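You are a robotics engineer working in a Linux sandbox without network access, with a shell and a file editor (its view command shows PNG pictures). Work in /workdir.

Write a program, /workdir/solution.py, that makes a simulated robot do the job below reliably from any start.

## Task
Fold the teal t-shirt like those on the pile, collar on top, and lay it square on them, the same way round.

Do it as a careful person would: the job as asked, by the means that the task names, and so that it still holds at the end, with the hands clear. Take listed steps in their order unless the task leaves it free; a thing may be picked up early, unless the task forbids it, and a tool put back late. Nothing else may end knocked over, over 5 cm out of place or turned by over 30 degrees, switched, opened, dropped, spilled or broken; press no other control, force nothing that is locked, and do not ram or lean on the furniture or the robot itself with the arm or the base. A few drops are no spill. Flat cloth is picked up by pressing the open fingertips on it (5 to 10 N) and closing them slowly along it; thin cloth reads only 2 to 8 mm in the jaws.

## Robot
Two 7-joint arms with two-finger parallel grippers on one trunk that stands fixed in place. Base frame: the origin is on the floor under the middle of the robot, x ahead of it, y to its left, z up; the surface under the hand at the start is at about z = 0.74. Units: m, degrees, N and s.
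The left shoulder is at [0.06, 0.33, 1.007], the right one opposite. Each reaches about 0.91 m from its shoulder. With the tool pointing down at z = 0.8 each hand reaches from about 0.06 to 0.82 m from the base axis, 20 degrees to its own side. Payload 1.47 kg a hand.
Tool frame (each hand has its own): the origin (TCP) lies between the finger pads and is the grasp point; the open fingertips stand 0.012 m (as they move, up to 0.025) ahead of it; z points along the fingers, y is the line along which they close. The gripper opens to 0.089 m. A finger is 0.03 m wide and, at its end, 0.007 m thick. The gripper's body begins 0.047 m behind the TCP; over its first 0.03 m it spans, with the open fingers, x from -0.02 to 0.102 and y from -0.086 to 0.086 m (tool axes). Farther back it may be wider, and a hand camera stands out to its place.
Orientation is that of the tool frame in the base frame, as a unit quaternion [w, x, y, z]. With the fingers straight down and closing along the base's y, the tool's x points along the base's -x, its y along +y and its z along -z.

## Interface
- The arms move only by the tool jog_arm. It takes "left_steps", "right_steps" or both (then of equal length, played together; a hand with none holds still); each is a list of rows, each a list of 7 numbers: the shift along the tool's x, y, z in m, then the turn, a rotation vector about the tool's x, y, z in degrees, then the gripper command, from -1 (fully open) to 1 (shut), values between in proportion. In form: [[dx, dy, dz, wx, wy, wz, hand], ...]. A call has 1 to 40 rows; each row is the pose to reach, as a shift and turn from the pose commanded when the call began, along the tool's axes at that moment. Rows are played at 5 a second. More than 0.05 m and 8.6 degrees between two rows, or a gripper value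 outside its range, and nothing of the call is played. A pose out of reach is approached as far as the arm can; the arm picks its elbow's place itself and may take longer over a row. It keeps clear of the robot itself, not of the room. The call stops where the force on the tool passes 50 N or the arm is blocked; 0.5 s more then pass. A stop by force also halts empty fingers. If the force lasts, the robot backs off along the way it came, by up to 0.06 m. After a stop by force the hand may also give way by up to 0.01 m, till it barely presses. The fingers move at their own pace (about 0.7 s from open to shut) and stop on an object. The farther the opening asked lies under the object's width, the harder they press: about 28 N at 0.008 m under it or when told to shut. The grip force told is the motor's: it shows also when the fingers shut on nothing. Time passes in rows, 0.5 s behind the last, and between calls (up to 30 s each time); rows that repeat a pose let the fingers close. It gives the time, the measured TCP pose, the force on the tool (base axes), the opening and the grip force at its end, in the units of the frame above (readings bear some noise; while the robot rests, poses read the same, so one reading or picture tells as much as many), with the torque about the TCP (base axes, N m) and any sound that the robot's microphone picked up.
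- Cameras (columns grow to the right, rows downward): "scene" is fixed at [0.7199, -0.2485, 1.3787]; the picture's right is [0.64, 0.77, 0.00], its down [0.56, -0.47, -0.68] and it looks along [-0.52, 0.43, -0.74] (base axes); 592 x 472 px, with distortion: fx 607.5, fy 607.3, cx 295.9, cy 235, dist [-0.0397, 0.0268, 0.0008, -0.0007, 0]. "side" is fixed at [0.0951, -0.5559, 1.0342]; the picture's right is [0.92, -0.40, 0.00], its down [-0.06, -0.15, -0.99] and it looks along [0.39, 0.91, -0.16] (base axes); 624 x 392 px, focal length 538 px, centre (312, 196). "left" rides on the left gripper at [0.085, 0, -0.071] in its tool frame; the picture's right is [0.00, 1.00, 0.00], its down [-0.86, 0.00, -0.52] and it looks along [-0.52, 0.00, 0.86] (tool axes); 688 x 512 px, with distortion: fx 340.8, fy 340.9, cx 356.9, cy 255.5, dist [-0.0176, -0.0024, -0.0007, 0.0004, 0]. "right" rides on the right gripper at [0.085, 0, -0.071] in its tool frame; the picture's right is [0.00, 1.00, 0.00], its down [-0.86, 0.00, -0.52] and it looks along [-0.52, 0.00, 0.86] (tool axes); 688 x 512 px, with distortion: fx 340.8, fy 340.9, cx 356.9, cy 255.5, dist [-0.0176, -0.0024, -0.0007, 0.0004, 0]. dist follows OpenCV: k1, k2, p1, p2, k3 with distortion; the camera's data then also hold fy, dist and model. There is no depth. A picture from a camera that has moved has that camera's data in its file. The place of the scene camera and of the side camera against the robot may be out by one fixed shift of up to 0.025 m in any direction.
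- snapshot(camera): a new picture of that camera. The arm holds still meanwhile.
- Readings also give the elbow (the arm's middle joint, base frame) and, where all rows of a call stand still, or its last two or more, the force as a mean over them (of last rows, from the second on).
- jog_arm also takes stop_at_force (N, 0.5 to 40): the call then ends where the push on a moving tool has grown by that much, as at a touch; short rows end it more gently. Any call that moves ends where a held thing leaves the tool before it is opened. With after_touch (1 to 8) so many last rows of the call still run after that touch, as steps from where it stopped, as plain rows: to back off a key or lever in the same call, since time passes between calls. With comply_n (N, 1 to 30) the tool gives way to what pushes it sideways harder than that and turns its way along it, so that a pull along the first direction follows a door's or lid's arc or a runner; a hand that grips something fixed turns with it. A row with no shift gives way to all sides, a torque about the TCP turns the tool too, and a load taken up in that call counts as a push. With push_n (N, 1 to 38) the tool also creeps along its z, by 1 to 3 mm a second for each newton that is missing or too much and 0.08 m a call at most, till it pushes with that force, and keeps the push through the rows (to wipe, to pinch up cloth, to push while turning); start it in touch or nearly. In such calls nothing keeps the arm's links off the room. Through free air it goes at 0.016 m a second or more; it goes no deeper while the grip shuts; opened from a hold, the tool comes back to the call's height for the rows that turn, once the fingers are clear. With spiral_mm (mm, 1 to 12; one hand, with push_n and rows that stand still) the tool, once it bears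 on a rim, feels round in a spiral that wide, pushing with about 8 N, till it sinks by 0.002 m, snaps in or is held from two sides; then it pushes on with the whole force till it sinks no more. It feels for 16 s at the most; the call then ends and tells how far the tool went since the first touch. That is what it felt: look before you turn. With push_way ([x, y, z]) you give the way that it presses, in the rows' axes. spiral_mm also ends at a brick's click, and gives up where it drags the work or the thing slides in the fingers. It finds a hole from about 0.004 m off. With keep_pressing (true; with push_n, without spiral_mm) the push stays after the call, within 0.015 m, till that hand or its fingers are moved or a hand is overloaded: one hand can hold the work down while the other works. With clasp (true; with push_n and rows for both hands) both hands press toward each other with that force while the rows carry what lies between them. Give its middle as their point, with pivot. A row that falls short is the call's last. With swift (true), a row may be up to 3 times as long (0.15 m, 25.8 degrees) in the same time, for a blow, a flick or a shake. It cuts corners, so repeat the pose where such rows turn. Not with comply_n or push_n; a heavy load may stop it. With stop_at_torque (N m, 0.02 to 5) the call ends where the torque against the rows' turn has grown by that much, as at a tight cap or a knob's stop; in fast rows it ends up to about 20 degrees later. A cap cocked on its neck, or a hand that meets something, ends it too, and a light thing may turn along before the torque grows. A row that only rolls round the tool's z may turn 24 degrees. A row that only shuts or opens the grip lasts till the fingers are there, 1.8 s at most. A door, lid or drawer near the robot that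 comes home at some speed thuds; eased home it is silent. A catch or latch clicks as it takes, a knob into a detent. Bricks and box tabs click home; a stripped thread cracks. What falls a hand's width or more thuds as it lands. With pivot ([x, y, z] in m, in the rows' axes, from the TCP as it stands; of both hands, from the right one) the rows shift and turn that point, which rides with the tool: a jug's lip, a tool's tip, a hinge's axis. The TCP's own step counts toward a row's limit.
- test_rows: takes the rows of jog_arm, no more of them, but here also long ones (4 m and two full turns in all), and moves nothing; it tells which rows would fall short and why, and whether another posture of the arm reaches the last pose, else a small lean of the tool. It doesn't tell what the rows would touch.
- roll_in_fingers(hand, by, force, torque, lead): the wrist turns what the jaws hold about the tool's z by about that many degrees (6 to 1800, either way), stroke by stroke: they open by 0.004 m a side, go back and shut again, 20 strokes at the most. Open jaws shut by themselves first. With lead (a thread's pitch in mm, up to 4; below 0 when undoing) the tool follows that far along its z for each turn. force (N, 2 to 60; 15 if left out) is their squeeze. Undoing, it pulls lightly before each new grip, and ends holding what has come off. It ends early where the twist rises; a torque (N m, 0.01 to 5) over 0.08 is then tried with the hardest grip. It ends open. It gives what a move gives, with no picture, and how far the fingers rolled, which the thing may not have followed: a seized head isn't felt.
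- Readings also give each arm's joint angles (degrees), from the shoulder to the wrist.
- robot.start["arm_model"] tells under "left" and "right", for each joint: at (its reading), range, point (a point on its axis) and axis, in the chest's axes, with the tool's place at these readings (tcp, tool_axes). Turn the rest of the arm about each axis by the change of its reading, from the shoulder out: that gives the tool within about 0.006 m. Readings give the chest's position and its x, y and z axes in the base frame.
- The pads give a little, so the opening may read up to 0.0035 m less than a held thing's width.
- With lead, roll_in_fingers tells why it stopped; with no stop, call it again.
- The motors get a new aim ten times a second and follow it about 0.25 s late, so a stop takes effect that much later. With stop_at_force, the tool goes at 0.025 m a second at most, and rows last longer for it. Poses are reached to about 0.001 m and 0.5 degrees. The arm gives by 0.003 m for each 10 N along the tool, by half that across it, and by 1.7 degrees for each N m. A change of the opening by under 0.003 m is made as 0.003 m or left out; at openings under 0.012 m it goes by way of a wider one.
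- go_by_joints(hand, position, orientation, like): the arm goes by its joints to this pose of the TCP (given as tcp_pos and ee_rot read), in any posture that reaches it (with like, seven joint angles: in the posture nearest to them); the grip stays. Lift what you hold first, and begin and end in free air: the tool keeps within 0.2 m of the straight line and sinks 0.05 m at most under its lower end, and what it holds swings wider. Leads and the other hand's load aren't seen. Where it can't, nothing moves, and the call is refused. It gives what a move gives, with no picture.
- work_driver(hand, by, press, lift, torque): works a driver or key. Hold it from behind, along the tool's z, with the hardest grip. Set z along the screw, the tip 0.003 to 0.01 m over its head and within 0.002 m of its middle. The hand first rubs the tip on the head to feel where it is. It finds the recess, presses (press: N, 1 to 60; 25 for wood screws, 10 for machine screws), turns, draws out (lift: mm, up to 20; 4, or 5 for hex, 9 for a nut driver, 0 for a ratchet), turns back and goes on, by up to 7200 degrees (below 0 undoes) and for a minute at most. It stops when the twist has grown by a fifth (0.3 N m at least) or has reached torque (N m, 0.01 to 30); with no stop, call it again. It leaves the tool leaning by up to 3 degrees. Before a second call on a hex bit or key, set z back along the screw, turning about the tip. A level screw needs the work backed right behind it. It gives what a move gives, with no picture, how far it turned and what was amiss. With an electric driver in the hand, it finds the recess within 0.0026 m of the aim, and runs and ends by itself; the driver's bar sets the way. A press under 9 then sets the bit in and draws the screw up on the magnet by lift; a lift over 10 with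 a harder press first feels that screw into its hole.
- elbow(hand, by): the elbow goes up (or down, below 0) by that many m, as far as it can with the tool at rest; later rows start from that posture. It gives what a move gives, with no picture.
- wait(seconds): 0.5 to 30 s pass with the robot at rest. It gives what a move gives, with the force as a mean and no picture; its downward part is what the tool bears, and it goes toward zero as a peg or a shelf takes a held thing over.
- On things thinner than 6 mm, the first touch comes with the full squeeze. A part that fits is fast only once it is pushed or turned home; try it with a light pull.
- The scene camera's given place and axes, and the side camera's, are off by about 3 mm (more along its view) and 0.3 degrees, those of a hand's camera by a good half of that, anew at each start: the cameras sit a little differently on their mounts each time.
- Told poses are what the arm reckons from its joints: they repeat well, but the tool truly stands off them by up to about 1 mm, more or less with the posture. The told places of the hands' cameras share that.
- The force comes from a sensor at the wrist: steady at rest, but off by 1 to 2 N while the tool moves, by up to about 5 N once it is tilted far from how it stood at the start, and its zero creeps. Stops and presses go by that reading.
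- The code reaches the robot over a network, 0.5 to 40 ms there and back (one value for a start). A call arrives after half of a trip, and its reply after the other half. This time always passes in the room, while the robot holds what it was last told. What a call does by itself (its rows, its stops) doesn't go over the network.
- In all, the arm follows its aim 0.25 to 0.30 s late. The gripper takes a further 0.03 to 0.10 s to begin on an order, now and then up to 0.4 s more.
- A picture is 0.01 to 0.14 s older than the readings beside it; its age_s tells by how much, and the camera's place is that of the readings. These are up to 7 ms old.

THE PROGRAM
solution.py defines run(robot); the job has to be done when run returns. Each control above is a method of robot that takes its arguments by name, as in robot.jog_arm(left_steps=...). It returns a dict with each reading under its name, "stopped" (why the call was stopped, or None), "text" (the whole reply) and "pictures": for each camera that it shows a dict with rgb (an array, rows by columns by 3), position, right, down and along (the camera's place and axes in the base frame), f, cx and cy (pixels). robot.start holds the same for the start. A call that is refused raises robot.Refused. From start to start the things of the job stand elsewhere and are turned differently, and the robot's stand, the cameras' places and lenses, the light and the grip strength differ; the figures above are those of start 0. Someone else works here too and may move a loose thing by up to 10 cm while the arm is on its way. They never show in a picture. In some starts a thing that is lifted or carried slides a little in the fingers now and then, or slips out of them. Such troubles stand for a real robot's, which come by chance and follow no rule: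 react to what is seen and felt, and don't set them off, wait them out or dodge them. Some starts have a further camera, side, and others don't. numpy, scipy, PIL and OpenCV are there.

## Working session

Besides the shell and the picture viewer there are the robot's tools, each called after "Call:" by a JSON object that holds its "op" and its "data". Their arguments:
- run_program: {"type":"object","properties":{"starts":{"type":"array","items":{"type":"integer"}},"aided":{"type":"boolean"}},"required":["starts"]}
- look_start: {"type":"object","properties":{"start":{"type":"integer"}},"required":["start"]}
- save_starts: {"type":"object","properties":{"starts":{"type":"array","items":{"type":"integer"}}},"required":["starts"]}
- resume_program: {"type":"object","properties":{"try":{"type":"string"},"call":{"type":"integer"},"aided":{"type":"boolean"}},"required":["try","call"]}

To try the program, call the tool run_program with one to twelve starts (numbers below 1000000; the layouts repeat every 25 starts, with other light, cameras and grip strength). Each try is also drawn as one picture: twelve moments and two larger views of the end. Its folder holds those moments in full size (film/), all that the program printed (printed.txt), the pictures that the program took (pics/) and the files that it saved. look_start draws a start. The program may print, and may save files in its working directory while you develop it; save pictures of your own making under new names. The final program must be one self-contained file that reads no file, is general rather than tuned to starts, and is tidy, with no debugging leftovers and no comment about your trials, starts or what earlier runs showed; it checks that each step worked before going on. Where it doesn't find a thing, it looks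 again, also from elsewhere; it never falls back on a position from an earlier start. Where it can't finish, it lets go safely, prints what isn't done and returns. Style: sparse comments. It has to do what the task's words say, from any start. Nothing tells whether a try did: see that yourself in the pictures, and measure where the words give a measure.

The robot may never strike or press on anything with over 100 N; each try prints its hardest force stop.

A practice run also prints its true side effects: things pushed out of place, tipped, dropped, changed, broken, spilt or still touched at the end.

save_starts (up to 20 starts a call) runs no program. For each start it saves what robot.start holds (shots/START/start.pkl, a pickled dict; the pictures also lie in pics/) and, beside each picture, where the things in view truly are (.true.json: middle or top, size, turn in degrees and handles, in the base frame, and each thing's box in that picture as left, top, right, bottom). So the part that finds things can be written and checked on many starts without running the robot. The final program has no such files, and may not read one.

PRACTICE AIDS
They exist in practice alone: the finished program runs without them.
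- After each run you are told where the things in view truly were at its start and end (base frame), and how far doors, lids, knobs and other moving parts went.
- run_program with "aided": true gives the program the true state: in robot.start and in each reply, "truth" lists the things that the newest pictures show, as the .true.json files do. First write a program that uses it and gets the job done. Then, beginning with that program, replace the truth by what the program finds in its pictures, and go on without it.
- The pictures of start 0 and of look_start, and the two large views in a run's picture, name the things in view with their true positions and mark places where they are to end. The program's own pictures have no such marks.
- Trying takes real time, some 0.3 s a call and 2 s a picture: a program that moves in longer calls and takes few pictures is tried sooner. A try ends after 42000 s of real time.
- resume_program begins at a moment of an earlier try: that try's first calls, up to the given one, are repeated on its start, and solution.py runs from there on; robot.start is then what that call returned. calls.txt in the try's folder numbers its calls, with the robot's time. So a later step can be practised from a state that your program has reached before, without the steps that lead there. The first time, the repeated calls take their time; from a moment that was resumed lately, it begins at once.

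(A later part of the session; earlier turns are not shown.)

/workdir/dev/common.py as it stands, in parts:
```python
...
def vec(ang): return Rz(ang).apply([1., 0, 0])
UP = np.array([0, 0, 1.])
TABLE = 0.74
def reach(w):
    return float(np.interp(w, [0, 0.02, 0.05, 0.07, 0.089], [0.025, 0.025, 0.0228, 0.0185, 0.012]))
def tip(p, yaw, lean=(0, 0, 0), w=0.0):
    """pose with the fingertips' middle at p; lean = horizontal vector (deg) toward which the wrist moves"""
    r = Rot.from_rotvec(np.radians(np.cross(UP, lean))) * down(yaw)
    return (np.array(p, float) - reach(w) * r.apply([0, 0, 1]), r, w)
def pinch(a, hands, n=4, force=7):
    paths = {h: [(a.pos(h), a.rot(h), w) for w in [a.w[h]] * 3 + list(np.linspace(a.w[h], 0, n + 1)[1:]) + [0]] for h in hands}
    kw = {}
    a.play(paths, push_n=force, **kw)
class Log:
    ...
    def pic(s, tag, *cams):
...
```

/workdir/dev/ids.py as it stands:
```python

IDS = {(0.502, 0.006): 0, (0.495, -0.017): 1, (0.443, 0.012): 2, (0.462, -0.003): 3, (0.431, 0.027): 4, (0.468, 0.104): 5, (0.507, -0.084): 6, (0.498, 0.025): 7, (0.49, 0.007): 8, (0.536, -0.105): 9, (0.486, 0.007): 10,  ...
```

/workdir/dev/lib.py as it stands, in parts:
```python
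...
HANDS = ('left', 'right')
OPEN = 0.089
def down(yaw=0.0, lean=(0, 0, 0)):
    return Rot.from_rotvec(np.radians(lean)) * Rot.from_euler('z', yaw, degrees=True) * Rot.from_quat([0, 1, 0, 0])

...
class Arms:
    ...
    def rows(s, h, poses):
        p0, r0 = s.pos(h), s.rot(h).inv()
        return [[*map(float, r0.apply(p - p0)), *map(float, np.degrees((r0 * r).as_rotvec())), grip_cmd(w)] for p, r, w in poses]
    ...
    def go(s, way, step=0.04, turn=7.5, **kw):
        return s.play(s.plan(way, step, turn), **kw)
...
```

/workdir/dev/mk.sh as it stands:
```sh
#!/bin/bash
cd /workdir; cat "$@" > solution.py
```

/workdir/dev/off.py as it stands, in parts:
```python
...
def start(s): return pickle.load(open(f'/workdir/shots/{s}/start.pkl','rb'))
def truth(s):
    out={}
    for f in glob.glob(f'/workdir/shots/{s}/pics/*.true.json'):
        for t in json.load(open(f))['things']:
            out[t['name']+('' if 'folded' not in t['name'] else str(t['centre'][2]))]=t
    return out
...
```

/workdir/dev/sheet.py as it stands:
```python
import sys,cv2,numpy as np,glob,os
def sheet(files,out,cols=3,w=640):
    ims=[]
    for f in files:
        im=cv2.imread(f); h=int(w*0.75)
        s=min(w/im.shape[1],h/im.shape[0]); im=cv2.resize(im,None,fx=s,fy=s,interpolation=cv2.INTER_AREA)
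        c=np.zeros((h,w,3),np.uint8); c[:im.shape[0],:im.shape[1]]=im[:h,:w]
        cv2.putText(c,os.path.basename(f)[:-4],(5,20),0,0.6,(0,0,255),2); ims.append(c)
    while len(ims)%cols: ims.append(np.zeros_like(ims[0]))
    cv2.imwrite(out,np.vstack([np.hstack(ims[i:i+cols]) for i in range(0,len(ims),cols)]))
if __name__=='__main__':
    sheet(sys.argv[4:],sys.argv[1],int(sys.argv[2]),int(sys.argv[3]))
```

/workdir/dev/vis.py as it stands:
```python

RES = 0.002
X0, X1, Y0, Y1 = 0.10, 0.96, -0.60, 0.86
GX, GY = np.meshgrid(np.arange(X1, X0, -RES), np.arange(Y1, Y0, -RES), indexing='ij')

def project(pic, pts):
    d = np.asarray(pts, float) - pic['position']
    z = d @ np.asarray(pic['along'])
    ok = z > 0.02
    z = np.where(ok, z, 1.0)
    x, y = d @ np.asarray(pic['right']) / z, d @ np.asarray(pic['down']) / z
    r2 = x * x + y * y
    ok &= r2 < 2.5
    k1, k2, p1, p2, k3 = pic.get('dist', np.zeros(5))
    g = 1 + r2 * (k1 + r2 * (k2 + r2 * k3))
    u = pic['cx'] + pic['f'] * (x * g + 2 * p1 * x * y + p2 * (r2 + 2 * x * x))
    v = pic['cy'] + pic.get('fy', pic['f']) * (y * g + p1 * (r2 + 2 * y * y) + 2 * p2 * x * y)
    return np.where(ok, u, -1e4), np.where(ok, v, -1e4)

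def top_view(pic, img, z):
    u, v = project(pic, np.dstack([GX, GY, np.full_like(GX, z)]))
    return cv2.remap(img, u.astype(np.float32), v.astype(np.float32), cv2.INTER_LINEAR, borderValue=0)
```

```bash
cd /workdir; cat > dev/base.py <<'E'

X, Y = np.array([1., 0, 0]), np.array([0, 1., 0])
def packet(a, log, T, V):
    c = np.array(T['own_corners']); hem = (c[0] + c[1]) / 2; u = np.array(T['neck']) - hem; u[2] = 0; u /= np.linalg.norm(u)
    v = np.array([-u[1], u[0], 0])
    P = lambda uu, vv, z: np.array([*(hem + uu * u + vv * v)[:2], z])
    W = 0.05
    VV = V.get('VV', 0.087)
    pl, pr = P(0.02, -VV, 0.747), P(0.40, -VV, 0.747)
    yaw = np.degrees(np.arctan2(*(pr - pl)[1::-1]))
    a.go({'left': [((0.35, 0.15, 1.0), down(90), W), ((0.30, 0.05, 0.90), down(180 + yaw)), tip(pl + 0.05 * UP, 180 + yaw, w=W)],
          'right': [((0.55, -0.2, 1.0), down(0), W), tip(pr + 0.1 * UP, yaw, w=W), tip(pr + 0.05 * UP, yaw, w=W)]}, step=0.045, turn=8.4)
    a.go({'left': [tip(pl, 180 + yaw, w=W)], 'right': [tip(pr, yaw, w=W)]}, step=0.02)
    pinch(a, HANDS)
    log('pinched')
    half = 0.19
    def line(cx, cy, z, ang, tilt=0, w=0):
        d = vec(ang); c = np.array([cx, cy, TABLE + z]); n = vec(ang + 90)
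        return {'left': tip(c - half * d, 180 + ang, tilt * n, w), 'right': tip(c + half * d, ang, tilt * n, w)}
    def run_line(L, **k):
        L = [line(*l) for l in L]
        a.go({h: [l[h] for l in L] for h in HANDS}, **k)
    c = (pl + pr) / 2
    A = -90
    run_line([(c[0], c[1] + 0.02, 0.09, yaw), (c[0] - 0.01, c[1] + 0.07, 0.2, yaw - 5), (0.46, -0.0, 0.29, -20), (0.46, -0.0, 0.35, -35), (0.47, -0.0, 0.36, -45), (0.50, 0, 0.36, -60), (0.55, 0, 0.36, -75, -10), (0.62, 0, 0.36, A, -20), (0.71, 0, 0.35, A, -30)], step=0.035)
    x1 = 0.39
    run_line([(0.71, 0, 0.335, A, -30), (0.56, 0, 0.16, A, -25), (x1 + 0.02, 0, 0.02, A, -15), (x1, 0, 0.008, A, -15)], step=0.025)
    log('down')
    x2 = x1 - 0.02 + 2 * VV - 0.003
    run_line([(x1, 0, 0.01, A, -15, 0.025), (x1 - 0.035, 0, 0.025, A, -10, 0.025), (x1 - 0.02, 0, 0.07, A, 0, W), (x2, 0, 0.06, A, 0, W)], step=0.04)
    run_line([(x2, 0, 0.009, A, 0, W)], step=0.02)
    pinch(a, HANDS)
    log('pinched2')
    H, B = 0.15, 0.135
    e = x2 + 0.015
    run_line([(x2 - 0.01, 0, 0.035, A), (x2 - 0.045, 0, 0.09, A), (x2 - 0.09, 0, H - 0.012, A), (x2 - B, 0, H, A), (x2 - B, 0, H, A), (x2 - B, 0, H, A),
              (x2 - B + 0.015, 0, H - 0.018, A), (x2 - 0.04, 0, 0.06, A, 10), (e - 0.015, 0, 0.018, A, 15), (e, 0, 0.009, A, 15)], step=0.02)
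    log('down2')
    W3 = V.get('W3', 0.06)
    run_line([(e, 0, 0.01, A, 15, 0.025), (e + 0.035, 0, 0.025, A, 10, 0.025), (e + 0.02, 0, 0.1, A, 0, W3)], step=0.04)
    xm, ym = e + 0.02 - VV + 0.002, 0.21 - V.get('UM', 0.208)
    L = 20; s = V.get('S', 0.055)
    def pair(y, z, w, tilt=0, ang=0, x=xm):
        d, n = vec(ang), vec(ang + 90); c = np.array([x, y, TABLE + z])
        return {'left': tip(c + s * d, 180 + ang, L * d + tilt * n, w), 'right': tip(c - s * d, ang, -L * d + tilt * n, w)}
    def run_pair(Ls, **k):
        Ls = [pair(*l) for l in Ls]
        a.go({h: [l[h] for l in Ls] for h in HANDS}, **k)
    a.go({'left': [tip((xm + s, 0.12, 0.88), 150, 10 * X, W3)], 'right': [tip((xm - s, -0.12, 0.88), -30, -10 * X, W3)]}, step=0.045, turn=8.4)
    run_pair([(ym, 0.08, W3)], step=0.04, turn=8.4)
    run_pair([(ym, 0.018, W3)], step=0.02)
    pinch(a, HANDS)
    log('pinched3')
    AN = V.get('AN', 10); n = vec(AN + 90); d = vec(AN)
    c0 = np.array([xm + 0.01, ym - 0.045, 0])
    def along(t, z, w=0, tilt=12):
        p = c0 + t * n
        return (p[1], z, w, tilt, AN, p[0])
    run_pair([(ym, 0.12, 0, 5, 5), along(0.01, 0.23), along(0, 0.23), along(0, 0.205)], step=0.025)
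    log('hang2')
    ZR = V.get('ZR', 0.016)
    run_pair([along(0.17, 0.04 + ZR / 2, tilt=15), along(0.20 - (ZR - 0.016) / 3, ZR, tilt=15)], step=0.02)
    log('down3')
    g = c0 + (0.20 - (ZR - 0.016) / 3) * n + (TABLE + ZR) * UP
    return g, AN, s, L
E
cat > dev/e6.py <<'E'

VAR = {0: dict(G='U', T=50, D=0.035), 2: dict(G='U', T=50, D=0.05), 4: dict(G='U', T=38, D=0.04, W=0.065), 8: dict(G='U', T=55, D=0.04, VV=0.084),
       15: dict(G='A', T=50, D=0.04, ZR=0.03), 17: dict(G='A', T=50, D=0.05, ZR=0.03), 18: dict(G='A', T=50, D=0.04, ZR=0.05), 21: dict(G='A', T=40, D=0.04, ZR=0.04, W=0.07),
       7: dict(G='A', T=50, D=0.04, ZR=0.018), 16: dict(G='A', T=50, D=0.04, ZR=0.03, VV=0.084), 19: dict(G='A', T=50, D=0.04, ZR=0.03, VV=0.091), 22: dict(G='U', T=50, D=0.04, VV=0.091)}
def finger(Lp, AN, T, w):
    n = vec(AN + 90); e = -np.cos(np.radians(T)) * n + np.sin(np.radians(T)) * UP
    return tip(Lp + w / 2 * e, 180 + AN, T * n, w)
def run(robot):
    a = Arms(robot); log = Log(a)
    T = [t for t in robot.start['truth'] if t['name'] == 'teal t-shirt'][0]
    PL = max([t for t in robot.start['truth'] if 'folded' in t['name']], key=lambda t: t['centre'][2])
    V = VAR[IDS[tuple(T['centre'][:2])]]
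    g, AN, s, L = packet(a, log, T, V)
    n, d = vec(AN + 90), vec(AN)
    TL, D, w = V['T'], V['D'], V.get('W', OPEN)
    def off(h):
        k = 1 if h == 'left' else -1; yaw = AN + (180 if k > 0 else 0); p = g + k * s * d
        return [tip(p, yaw, k * L * d + 15 * n, 0.03), tip(p + 0.035 * n + 0.012 * UP, yaw, k * L * d + 12 * n, 0.035), tip(p + 0.03 * n + 0.07 * UP + k * 0.01 * d, yaw, k * L * d + 10 * n, 0.04)]
    park = ((0.33, -0.2, 0.95), down(0))
    edge = g + 0.027 * n; edge[2] = TABLE
    if V['G'] == 'U':
        a.go({h: off(h) for h in HANDS}, step=0.04)
        a.go({'left': [finger(edge + 0.04 * n + 0.03 * d + 0.08 * UP, AN, 30, w), finger(edge + 0.02 * n + 0.03 * UP, AN, TL, w)], 'right': [((0.35, 0.0, 0.92), down(0)), park]}, step=0.045, turn=8.4)
    else:
        a.go({'left': off('left') + [finger(edge + 0.045 * n + 0.04 * d + 0.07 * UP, AN, 35, w), finger(edge + 0.02 * n + 0.03 * UP, AN, TL, w)]}, step=0.04, turn=8.4)
    z0 = 0.007 * np.sin(np.radians(TL)) + 0.001
    a.go({'left': [finger(edge + 0.012 * n + z0 * UP, AN, TL, w)]}, step=0.012)
    log('pre')
    log.pic('d', 'left')
    a.go({'left': [finger(edge - D * n + z0 * UP, AN, TL, w)]}, step=0.01)
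    log('under')
    log.pic('e', 'left')
    a.go({'left': [finger(edge - (D + 0.004) * n + 0.02 * UP, AN, TL - 3, w / 2), finger(edge - (D + 0.008) * n + 0.03 * UP, AN, TL - 5, 0), (None,), (None,)]}, step=0.008)
    log('regrip')
    log.pic('f', 'left', 'side')
    if V['G'] == 'A':
        p = g - s * d
        a.go({'right': [tip(p, AN, -L * d + 15 * n, 0.03), tip(p, AN, -L * d + 15 * n, 0.04), tip(p - 0.03 * d + 0.07 * UP, AN, -L * d + 10 * n, 0.04), ((0.33, -0.05, 0.92), down(0)), park]}, step=0.04)
        log.pic('f2', 'side')
    p = edge - (D + 0.008) * n
    Y0 = 180
    a.go({'left': [tip(p - 0.02 * n + 0.08 * UP, Y0 + AN, 40 * n), tip(p - 0.07 * n + 0.15 * UP, Y0 + AN, 25 * n), tip(p - 0.12 * n + 0.20 * UP, Y0 + AN, 8 * n), tip(p - 0.12 * n + 0.26 * UP, Y0 + AN)]}, step=0.02)
    log.pic('g', 'side')
    log('hang')
    py = PL['yaw'] + 90; pu = vec(py); pv = vec(py + 90); pc = np.array([*PL['centre'][:2], 0.782])
    def at(uu, z, tilt, w=0):
        return tip(pc + uu * pu + z * UP, Y0 + 90 + py, -tilt * pu, w)
    LEN = 0.215 - D
    a.go({'left': [tip((0.54, 0.22, 1.0), Y0 + 50), at(0.115, LEN + 0.03, 5)]}, step=0.03, turn=6)
    log('over')
    log.pic('h', 'side')
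    a.go({'left': [at(0.115, LEN - 0.005, 15), at(0.095, LEN - 0.025, 20), at(0.01, 0.095, 20)]}, step=0.02)
    log.pic('i', 'side')
    end = -0.115 + D
    a.go({'left': [at(end + 0.02, 0.03, 12), at(end, 0.015, 12)]}, step=0.02)
    log('laid')
    log.pic('j', 'side')
    a.go({'left': [at(end, 0.017, 12, 0.035), at(end - 0.03, 0.022, 10, 0.04), at(end - 0.065, 0.03, 5, 0.04), at(end - 0.05, 0.09, 0, 0.05), at(-0.05, 0.2, 0, OPEN)]}, step=0.025)
    r = down(Y0 + 90 + py)
    a.go({'left': [(pc + 0.2 * UP + r.apply([0.03, 0, 0]), r)]}, step=0.045)
    log.pic('k', 'side', 'left')
    log('end')
E
dev/mk.sh dev/lib.py dev/common.py dev/ids.py dev/base.py dev/e6.py; python3 -c "import ast;ast.parse(open('/workdir/solution.py').read())"
```

```text
(no output)
```

Call:
{"op": "run_program", "data": {"starts": [0,2,4,8,15,17,18,21,7,16,19,22], "aided": true}}

```text
start 0: the program ran to its end; ended at 98 s after 37 calls; force stops 0; side effects: lab pile was pushed out of place; picture: runs/008_start0/film.png
truly, at the start (base frame, m): teal t-shirt middle [0.502, 0.006, 0.742], its own corners (two of the hem, then the upper outer ends) [[0.274, 0.177, 0.742], [0.267, -0.156, 0.742], [0.611, -0.249, 0.743], [0.622, 0.255, 0.743]], the middle of its top edge [0.705, 0.001, 0.742], 100% lying open; folded teal t-shirt middle [0.401, 0.39, 0.771], turned -115.0 degrees; folded teal t-shirt middle [0.4, 0.399, 0.75], turned -117.0 degrees; steriliser tin middle [0.413, -0.405, 0.765], turned -90.0 degrees
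truly, at the end (base frame, m): teal t-shirt middle [0.403, 0.396, 0.794], its own corners (two of the hem, then the upper outer ends) [[0.518, 0.424, 0.774], [0.481, 0.38, 0.787], [0.468, 0.283, 0.793], [0.421, 0.35, 0.797]], the middle of its top edge [0.492, 0.37, 0.802], 27% lying open; folded teal t-shirt middle [0.428, 0.336, 0.771], turned -126.0 degrees; folded teal t-shirt middle [0.395, 0.409, 0.75], turned -120.0 degrees; steriliser tin middle [0.413, -0.405, 0.765], turned -90.0 degrees

start 2: the program ran to its end; ended at 95 s after 37 calls; force stops 0; side effects: none; picture: runs/008_start2/film.png
truly, at the start (base frame, m): teal t-shirt middle [0.443, 0.012, 0.742], its own corners (two of the hem, then the upper outer ends) [[0.207, 0.171, 0.742], [0.217, -0.162, 0.742], [0.565, -0.237, 0.743], [0.55, 0.268, 0.743]], the middle of its top edge [0.646, 0.018, 0.742], 100% lying open; steriliser tin middle [0.413, -0.405, 0.765], turned -90.0 degrees; folded teal t-shirt middle [0.475, 0.408, 0.771], turned -73.0 degrees; folded teal t-shirt middle [0.473, 0.415, 0.75], turned -75.0 degrees
truly, at the end (base frame, m): teal t-shirt middle [0.478, 0.412, 0.802], its own corners (two of the hem, then the upper outer ends) [[0.537, 0.455, 0.788], [0.545, 0.374, 0.791], [0.509, 0.427, 0.808], [0.534, 0.383, 0.811]], the middle of its top edge [0.565, 0.436, 0.783], 23% lying open; folded teal t-shirt middle [0.474, 0.408, 0.771], turned -73.0 degrees; folded teal t-shirt middle [0.472, 0.415, 0.75], turned -75.0 degrees; steriliser tin middle [0.413, -0.405, 0.765], turned -90.0 degrees

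start 4: the program ran to its end; ended at 92 s after 37 calls; force stops 0; side effects: none; picture: runs/008_start4/film.png
truly, at the start (base frame, m): teal t-shirt middle [0.431, 0.027, 0.742], its own corners (two of the hem, then the upper outer ends) [[0.199, 0.193, 0.742], [0.2, -0.14, 0.742], [0.547, -0.225, 0.743], [0.545, 0.279, 0.743]], the middle of its top edge [0.634, 0.027, 0.742], 100% lying open; steriliser tin middle [0.413, -0.405, 0.765], turned -90.0 degrees; folded teal t-shirt middle [0.538, 0.421, 0.771], turned -85.0 degrees; folded teal t-shirt middle [0.539, 0.427, 0.75], turned -88.0 degrees
truly, at the end (base frame, m): teal t-shirt middle [0.539, 0.42, 0.799], its own corners (two of the hem, then the upper outer ends) [[0.627, 0.441, 0.788], [0.565, 0.386, 0.783], [0.669, 0.377, 0.768], [0.561, 0.376, 0.811]], the middle of its top edge [0.623, 0.432, 0.794], 25% lying open; folded teal t-shirt middle [0.538, 0.421, 0.771], turned -85.0 degrees; folded teal t-shirt middle [0.539, 0.427, 0.75], turned -88.0 degrees; steriliser tin middle [0.413, -0.405, 0.765], turned -90.0 degrees

start 8: the program ran to its end; ended at 92 s after 37 calls; force stops 0; side effects: none; picture: runs/008_start8/film.png
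truly, at the start (base frame, m): teal t-shirt middle [0.49, 0.007, 0.742], its own corners (two of the hem, then the upper outer ends) [[0.29, 0.21, 0.742], [0.234, -0.119, 0.742], [0.56, -0.261, 0.743], [0.645, 0.236, 0.743]], the middle of its top edge [0.69, -0.027, 0.742], 100% lying open; folded teal t-shirt middle [0.449, 0.454, 0.771], turned -86.0 degrees; steriliser tin middle [0.413, -0.405, 0.765], turned -90.0 degrees; folded teal t-shirt middle [0.449, 0.46, 0.75], turned -88.0 degrees
truly, at the end (base frame, m): teal t-shirt middle [0.463, 0.459, 0.801], its own corners (two of the hem, then the upper outer ends) [[0.547, 0.491, 0.784], [0.466, 0.378, 0.785], [0.567, 0.457, 0.781], [0.52, 0.417, 0.804]], the middle of its top edge [0.562, 0.463, 0.79], 24% lying open; folded teal t-shirt middle [0.449, 0.454, 0.771], turned -86.0 degrees; folded teal t-shirt middle [0.449, 0.46, 0.75], turned -88.0 degrees; steriliser tin middle [0.413, -0.405, 0.765], turned -90.0 degrees

start 15: the program ran to its end; ended at 88 s after 38 calls; force stops 0; side effects: none; picture: runs/008_start15/film.png
truly, at the start (base frame, m): teal t-shirt middle [0.491, -0.002, 0.742], its own corners (two of the hem, then the upper outer ends) [[0.247, 0.145, 0.742], [0.274, -0.186, 0.742], [0.626, -0.244, 0.742], [0.585, 0.259, 0.743]], the middle of its top edge [0.693, 0.015, 0.742], 100% lying open; folded teal t-shirt middle [0.511, 0.43, 0.771], turned -87.0 degrees; folded teal t-shirt middle [0.51, 0.434, 0.75], turned -89.0 degrees; steriliser tin middle [0.413, -0.405, 0.765], turned -90.0 degrees
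truly, at the end (base frame, m): teal t-shirt middle [0.491, 0.432, 0.799], its own corners (two of the hem, then the upper outer ends) [[0.58, 0.504, 0.79], [0.576, 0.4, 0.788], [0.545, 0.471, 0.803], [0.54, 0.388, 0.806]], the middle of its top edge [0.591, 0.451, 0.792], 23% lying open; folded teal t-shirt middle [0.511, 0.43, 0.771], turned -87.0 degrees; folded teal t-shirt middle [0.51, 0.434, 0.75], turned -89.0 degrees; steriliser tin middle [0.413, -0.405, 0.765], turned -90.0 degrees

start 17: the program ran to its end; ended at 99 s after 38 calls; force stops 0; side effects: none; picture: runs/008_start17/film.png
truly, at the start (base frame, m): teal t-shirt middle [0.501, -0.014, 0.742], its own corners (two of the hem, then the upper outer ends) [[0.261, 0.14, 0.742], [0.279, -0.192, 0.742], [0.629, -0.26, 0.743], [0.602, 0.244, 0.743]], the middle of its top edge [0.704, -0.003, 0.742], 100% lying open; steriliser tin middle [0.413, -0.405, 0.765], turned -90.0 degrees; folded teal t-shirt middle [0.472, 0.483, 0.771], turned -99.0 degrees; folded teal t-shirt middle [0.47, 0.482, 0.75], turned -102.0 degrees
truly, at the end (base frame, m): teal t-shirt middle [0.442, 0.483, 0.798], its own corners (two of the hem, then the upper outer ends) [[0.547, 0.506, 0.787], [0.529, 0.453, 0.805], [0.496, 0.512, 0.79], [0.487, 0.438, 0.81]], the middle of its top edge [0.549, 0.464, 0.792], 25% lying open; folded teal t-shirt middle [0.472, 0.483, 0.771], turned -99.0 degrees; folded teal t-shirt middle [0.47, 0.482, 0.75], turned -102.0 degrees; steriliser tin middle [0.413, -0.405, 0.765], turned -90.0 degrees

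start 18: the program ran to its end; ended at 91 s after 38 calls; force stops 0; side effects: none; picture: runs/008_start18/film.png
truly, at the start (base frame, m): teal t-shirt middle [0.456, 0.045, 0.742], its own corners (two of the hem, then the upper outer ends) [[0.223, 0.21, 0.742], [0.226, -0.123, 0.742], [0.573, -0.206, 0.743], [0.569, 0.298, 0.743]], the middle of its top edge [0.659, 0.046, 0.742], 100% lying open; folded teal t-shirt middle [0.471, 0.528, 0.771], turned -100.0 degrees; folded teal t-shirt middle [0.47, 0.527, 0.75], turned -103.0 degrees; steriliser tin middle [0.413, -0.355, 0.765], turned -90.0 degrees
truly, at the end (base frame, m): teal t-shirt middle [0.445, 0.531, 0.796], its own corners (two of the hem, then the upper outer ends) [[0.536, 0.552, 0.791], [0.521, 0.487, 0.796], [0.5, 0.564, 0.799], [0.481, 0.472, 0.804]], the middle of its top edge [0.563, 0.524, 0.792], 28% lying open; folded teal t-shirt middle [0.471, 0.528, 0.771], turned -100.0 degrees; folded teal t-shirt middle [0.47, 0.527, 0.75], turned -103.0 degrees; steriliser tin middle [0.413, -0.355, 0.765], turned -90.0 degrees

start 21: the program ran to its end; ended at 92 s after 38 calls; force stops 0; side effects: none; picture: runs/008_start21/film.png
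truly, at the start (base frame, m): teal t-shirt middle [0.504, 0.041, 0.742], its own corners (two of the hem, then the upper outer ends) [[0.278, 0.215, 0.742], [0.267, -0.118, 0.742], [0.61, -0.215, 0.742], [0.627, 0.289, 0.743]], the middle of its top edge [0.707, 0.034, 0.742], 100% lying open; folded teal t-shirt middle [0.511, 0.407, 0.771], turned -79.0 degrees; folded teal t-shirt middle [0.511, 0.416, 0.75], turned -82.0 degrees; steriliser tin middle [0.413, -0.405, 0.765], turned -90.0 degrees
truly, at the end (base frame, m): teal t-shirt middle [0.483, 0.401, 0.798], its own corners (two of the hem, then the upper outer ends) [[0.575, 0.46, 0.79], [0.574, 0.388, 0.804], [0.533, 0.414, 0.801], [0.521, 0.364, 0.805]], the middle of its top edge [0.58, 0.423, 0.783], 25% lying open; folded teal t-shirt middle [0.511, 0.407, 0.771], turned -79.0 degrees; folded teal t-shirt middle [0.511, 0.416, 0.75], turned -82.0 degrees; steriliser tin middle [0.413, -0.405, 0.765], turned -90.0 degrees

start 7: the program ran to its end; ended at 95 s after 38 calls; force stops 0; side effects: none; picture: runs/008_start7/film.png
truly, at the start (base frame, m): teal t-shirt middle [0.498, 0.025, 0.742], its own corners (two of the hem, then the upper outer ends) [[0.28, 0.209, 0.742], [0.254, -0.123, 0.742], [0.593, -0.235, 0.743], [0.632, 0.268, 0.743]], the middle of its top edge [0.7, 0.01, 0.742], 100% lying open; steriliser tin middle [0.413, -0.405, 0.765], turned -90.0 degrees; folded teal t-shirt middle [0.53, 0.422, 0.771], turned -104.0 degrees; folded teal t-shirt middle [0.528, 0.424, 0.75], turned -106.0 degrees
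truly, at the end (base frame, m): teal t-shirt middle [0.465, 0.431, 0.792], its own corners (two of the hem, then the upper outer ends) [[0.552, 0.436, 0.795], [0.569, 0.425, 0.784], [0.507, 0.321, 0.757], [0.509, 0.396, 0.796]], the middle of its top edge [0.56, 0.425, 0.803], 26% lying open; folded teal t-shirt middle [0.526, 0.423, 0.771], turned -104.0 degrees; folded teal t-shirt middle [0.525, 0.425, 0.75], turned -107.0 degrees; steriliser tin middle [0.413, -0.405, 0.765], turned -90.0 degrees

start 16: the program ran to its end; ended at 87 s after 38 calls; force stops 0; side effects: none; picture: runs/008_start16/film.png
truly, at the start (base frame, m): teal t-shirt middle [0.494, 0.012, 0.742], its own corners (two of the hem, then the upper outer ends) [[0.292, 0.213, 0.742], [0.239, -0.115, 0.742], [0.567, -0.256, 0.743], [0.648, 0.242, 0.743]], the middle of its top edge [0.694, -0.021, 0.742], 100% lying open; folded teal t-shirt middle [0.508, 0.411, 0.771], turned -98.0 degrees; folded teal t-shirt middle [0.506, 0.409, 0.75], turned -101.0 degrees; steriliser tin middle [0.413, -0.405, 0.765], turned -90.0 degrees
truly, at the end (base frame, m): teal t-shirt middle [0.504, 0.413, 0.799], its own corners (two of the hem, then the upper outer ends) [[0.583, 0.419, 0.797], [0.546, 0.415, 0.785], [0.613, 0.391, 0.785], [0.551, 0.366, 0.799]], the middle of its top edge [0.603, 0.397, 0.799], 25% lying open; folded teal t-shirt middle [0.508, 0.411, 0.771], turned -98.0 degrees; folded teal t-shirt middle [0.506, 0.409, 0.75], turned -101.0 degrees; steriliser tin middle [0.413, -0.405, 0.765], turned -90.0 degrees

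start 19: the program ran to its end; ended at 93 s after 38 calls; force stops 0; side effects: none; picture: runs/008_start19/film.png
truly, at the start (base frame, m): teal t-shirt middle [0.482, 0.039, 0.742], its own corners (two of the hem, then the upper outer ends) [[0.248, 0.202, 0.742], [0.253, -0.131, 0.742], [0.6, -0.212, 0.743], [0.593, 0.293, 0.743]], the middle of its top edge [0.685, 0.042, 0.742], 100% lying open; folded teal t-shirt middle [0.409, 0.446, 0.771], turned -70.0 degrees; steriliser tin middle [0.413, -0.405, 0.765], turned -90.0 degrees; folded teal t-shirt middle [0.406, 0.451, 0.75], turned -73.0 degrees
truly, at the end (base frame, m): teal t-shirt middle [0.39, 0.439, 0.8], its own corners (two of the hem, then the upper outer ends) [[0.449, 0.491, 0.797], [0.455, 0.444, 0.787], [0.457, 0.468, 0.789], [0.449, 0.431, 0.811]], the middle of its top edge [0.486, 0.463, 0.801], 25% lying open; folded teal t-shirt middle [0.409, 0.446, 0.771], turned -70.0 degrees; folded teal t-shirt middle [0.406, 0.451, 0.75], turned -73.0 degrees; steriliser tin middle [0.413, -0.405, 0.765], turned -90.0 degrees
16.7 right hand out of reach, approached as far as the arm can: row 6 (row 6: joint 1 at its end (1 is at the shoulder); short by 0.02 m and 1.0 degrees)

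start 22: the program ran to its end; ended at 95 s after 37 calls; force stops 0; side effects: none; picture: runs/008_start22/film.png
truly, at the start (base frame, m): teal t-shirt middle [0.517, 0.025, 0.742], its own corners (two of the hem, then the upper outer ends) [[0.285, 0.191, 0.742], [0.286, -0.142, 0.742], [0.633, -0.227, 0.743], [0.631, 0.277, 0.743]], the middle of its top edge [0.72, 0.025, 0.742], 100% lying open; folded teal t-shirt middle [0.419, 0.438, 0.771], turned -99.0 degrees; folded teal t-shirt middle [0.418, 0.436, 0.75], turned -102.0 degrees; steriliser tin middle [0.413, -0.405, 0.765], turned -90.0 degrees
truly, at the end (base frame, m): teal t-shirt middle [0.402, 0.434, 0.802], its own corners (two of the hem, then the upper outer ends) [[0.503, 0.494, 0.789], [0.469, 0.405, 0.797], [0.452, 0.417, 0.801], [0.46, 0.388, 0.803]], the middle of its top edge [0.499, 0.399, 0.802], 24% lying open; folded teal t-shirt middle [0.419, 0.438, 0.771], turned -99.0 degrees; folded teal t-shirt middle [0.418, 0.436, 0.75], turned -102.0 degrees; steriliser tin middle [0.413, -0.405, 0.765], turned -90.0 degrees
```

```bash
cd /workdir; cat > dev/sh.sh <<'E'
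#!/bin/bash
# sh.sh run name cols width out starts...
r=$1; n=$2; c=$3; w=$4; o=$5; shift 5; fs=""
for s in "$@"; do for m in ${n//,/ }; do f=/workdir/runs/${r}_start$s/$m.png; [ -f $f ] && cp $f /tmp/${s}_$m.png && fs="$fs /tmp/${s}_$m.png"; done; done
python3 /workdir/dev/sheet.py /workdir/my/$o.png $c $w $fs
E
chmod +x dev/sh.sh; S="0 2 4 8 22 7 15 17 18 21 16 19"; dev/sh.sh 008 k_left 4 440 s $S; dev/sh.sh 008 e_left 4 440 s2 $S;  dev/sh.sh 008 g_side 4 440 s3 $S
```

```text
(no output)
```

View /workdir/my/s.png

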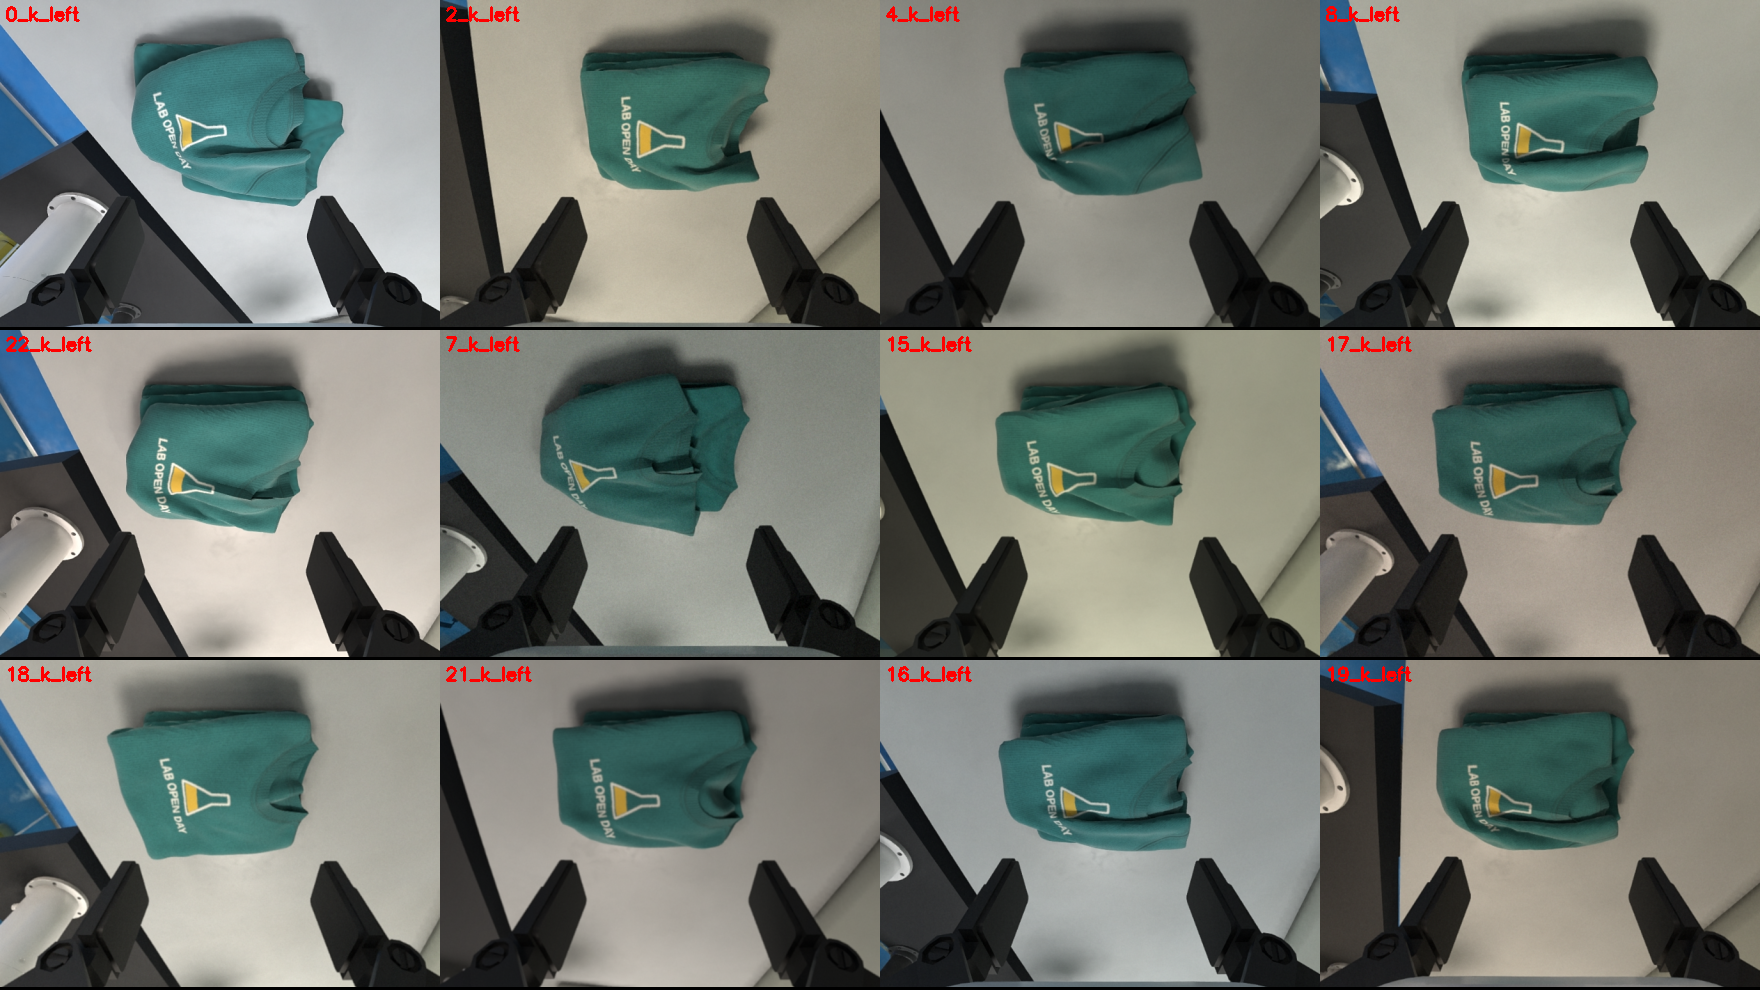

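View /workdir/my/s2.png

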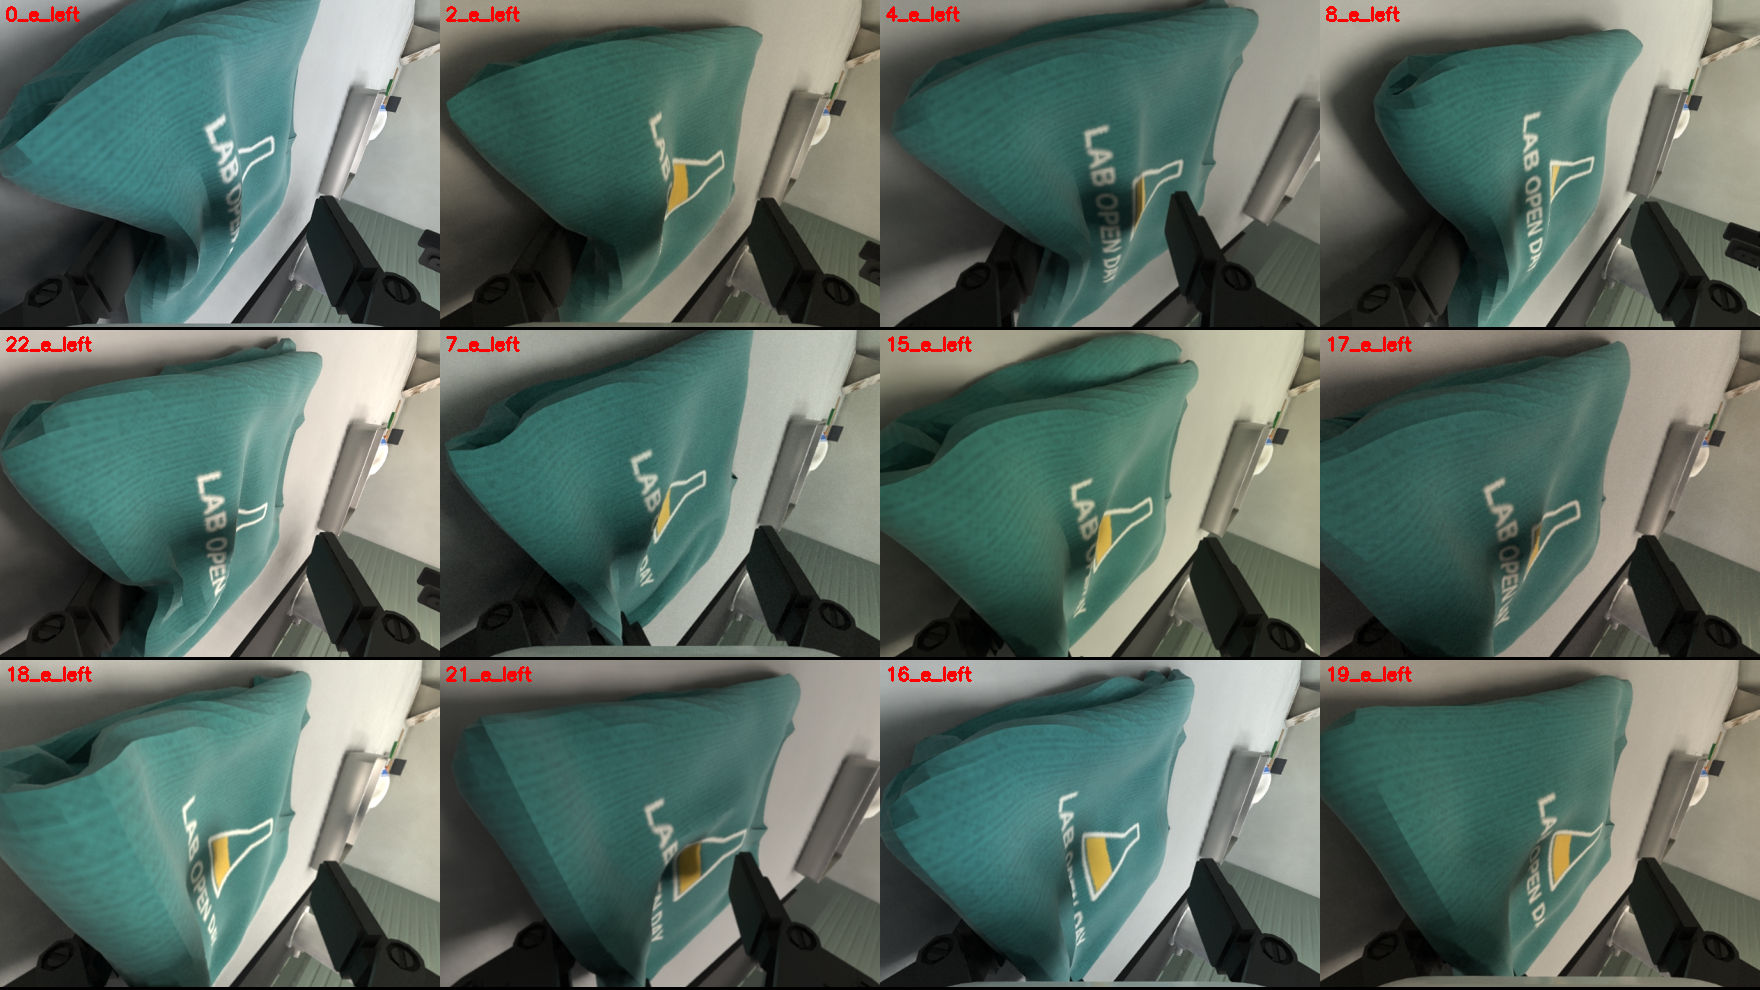

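View /workdir/my/s3.png

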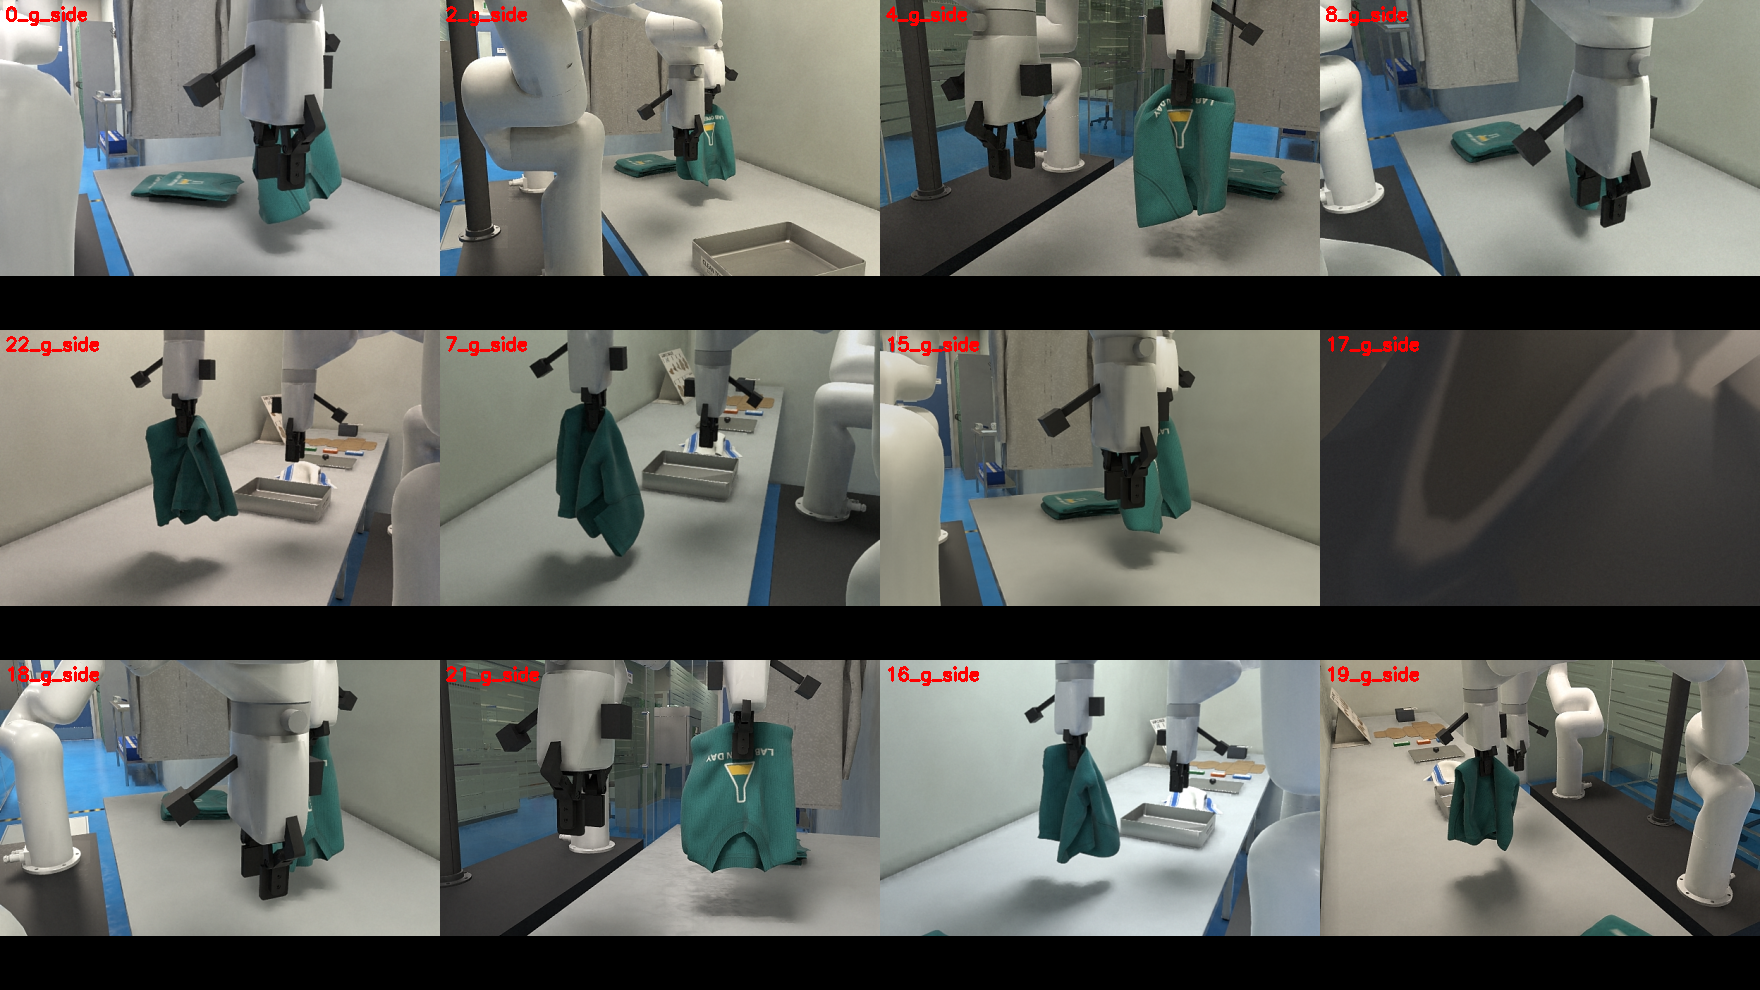

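```bash
cd /workdir; cat > /tmp/a.py <<'E'
exec(open('/workdir/dev/off.py').read())
P={}
for i in range(25):
    T=truth(i); L=[t for k,t in T.items() if 'folded' in k]
    if L:
        t=max(L,key=lambda t:t['centre'][2]); P[i]=(t['centre'][0],t['centre'][1],t['yaw']+90)
open('/workdir/dev/ids.py','a').write('PILES = '+repr(P)+'\n')
E
python3 /tmp/a.py
cat > dev/k1.py <<'E'

import re
X, Y = np.array([1., 0, 0]), np.array([0, 1., 0])
def held(p, ang, yaw, lean, tilt, w=0.0):
    d, n = vec(ang), vec(ang + 90)
    r = Rot.from_rotvec(np.radians(np.cross(UP, tilt * n))) * Rot.from_rotvec(np.radians(np.cross(UP, lean * d))) * down(ang + yaw)
    return (np.array(p, float) - reach(w) * r.apply([0, 0, 1]), r, w)
CFG = {0: (20, 20), 1: (20, 30), 2: (10, 35), 3: (20, 40), 4: (10, 45), 7: (0, 45)}
def run(robot):
    a = Arms(robot); log = Log(a)
    T = [t for t in robot.start['truth'] if t['name'] == 'teal t-shirt'][0]
    LL, LR = CFG[IDS[tuple(T['centre'][:2])]]
    s = 0.06
    def pair(c, ang, tl=0, tr=0, w=0):
        c = np.array(c, float); d = vec(ang)
        return {'left': held(c + s * d, ang, 180, LL, tl, w), 'right': held(c - s * d, ang, -180, -LR, tr, w)}
    def way(Ls):
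        Ls = [pair(*l) for l in Ls]
        return {h: [l[h] for l in Ls] for h in HANDS}
    a.go({'left': [((0.5, 0.19, 0.9), down(90), 0.06)], 'right': [((0.5, -0.19, 0.9), down(-90), 0.06)]}, step=0.045, turn=8.4)
    a.go({'left': [tip((0.55, 0.13, 0.88), 150, 10 * X)], 'right': [tip((0.42, -0.14, 0.88), -150, -15 * X)]}, step=0.045, turn=8.4)
    a.go(way([((0.49, 0, 0.83), 0), ((0.49, 0, 0.77), 0)]), step=0.045, turn=8.4)
    log('pinch'); log.pic('p', 'side', 'scene')
    a.go(way([((0.49, 0, 0.97), 5, 10, 10), ((0.50, 0.05, 1.0), 30, 10, 10), ((0.52, 0.12, 1.01), 60, 10, 10)]), step=0.04)
    log('mid')
    first = True
    for TR in (35, 50, 65):
        out = []
        for k, (px, py, pa) in PILES.items():
            u = vec(pa); pc = np.array([px, py, 0.782]); A = 90 + pa
            Ls = [(pc + 0.10 * u + 0.23 * UP, A, 20, TR), (pc + 0.10 * u + 0.19 * UP, A, 20, TR), (pc + 0.0 * u + 0.10 * UP, A, 20, (TR + 15) / 2), (pc - 0.09 * u + 0.015 * UP, A, 10, 15)]
            w = way(Ls)
            r = robot.test_rows(**{h + '_steps': a.rows(h, w[h]) for h in HANDS})
            t = r['text'] if isinstance(r, dict) else str(r)
            if first and 'short' in t: print(r if len(str(r)) < 900 else t[:900], file=log.f); first = False
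            print(TR, k, t[:420].replace('\n', ' | '), file=log.f, flush=True)
E
dev/mk.sh dev/lib.py dev/common.py dev/ids.py dev/k1.py
```

```text
(no output)
```

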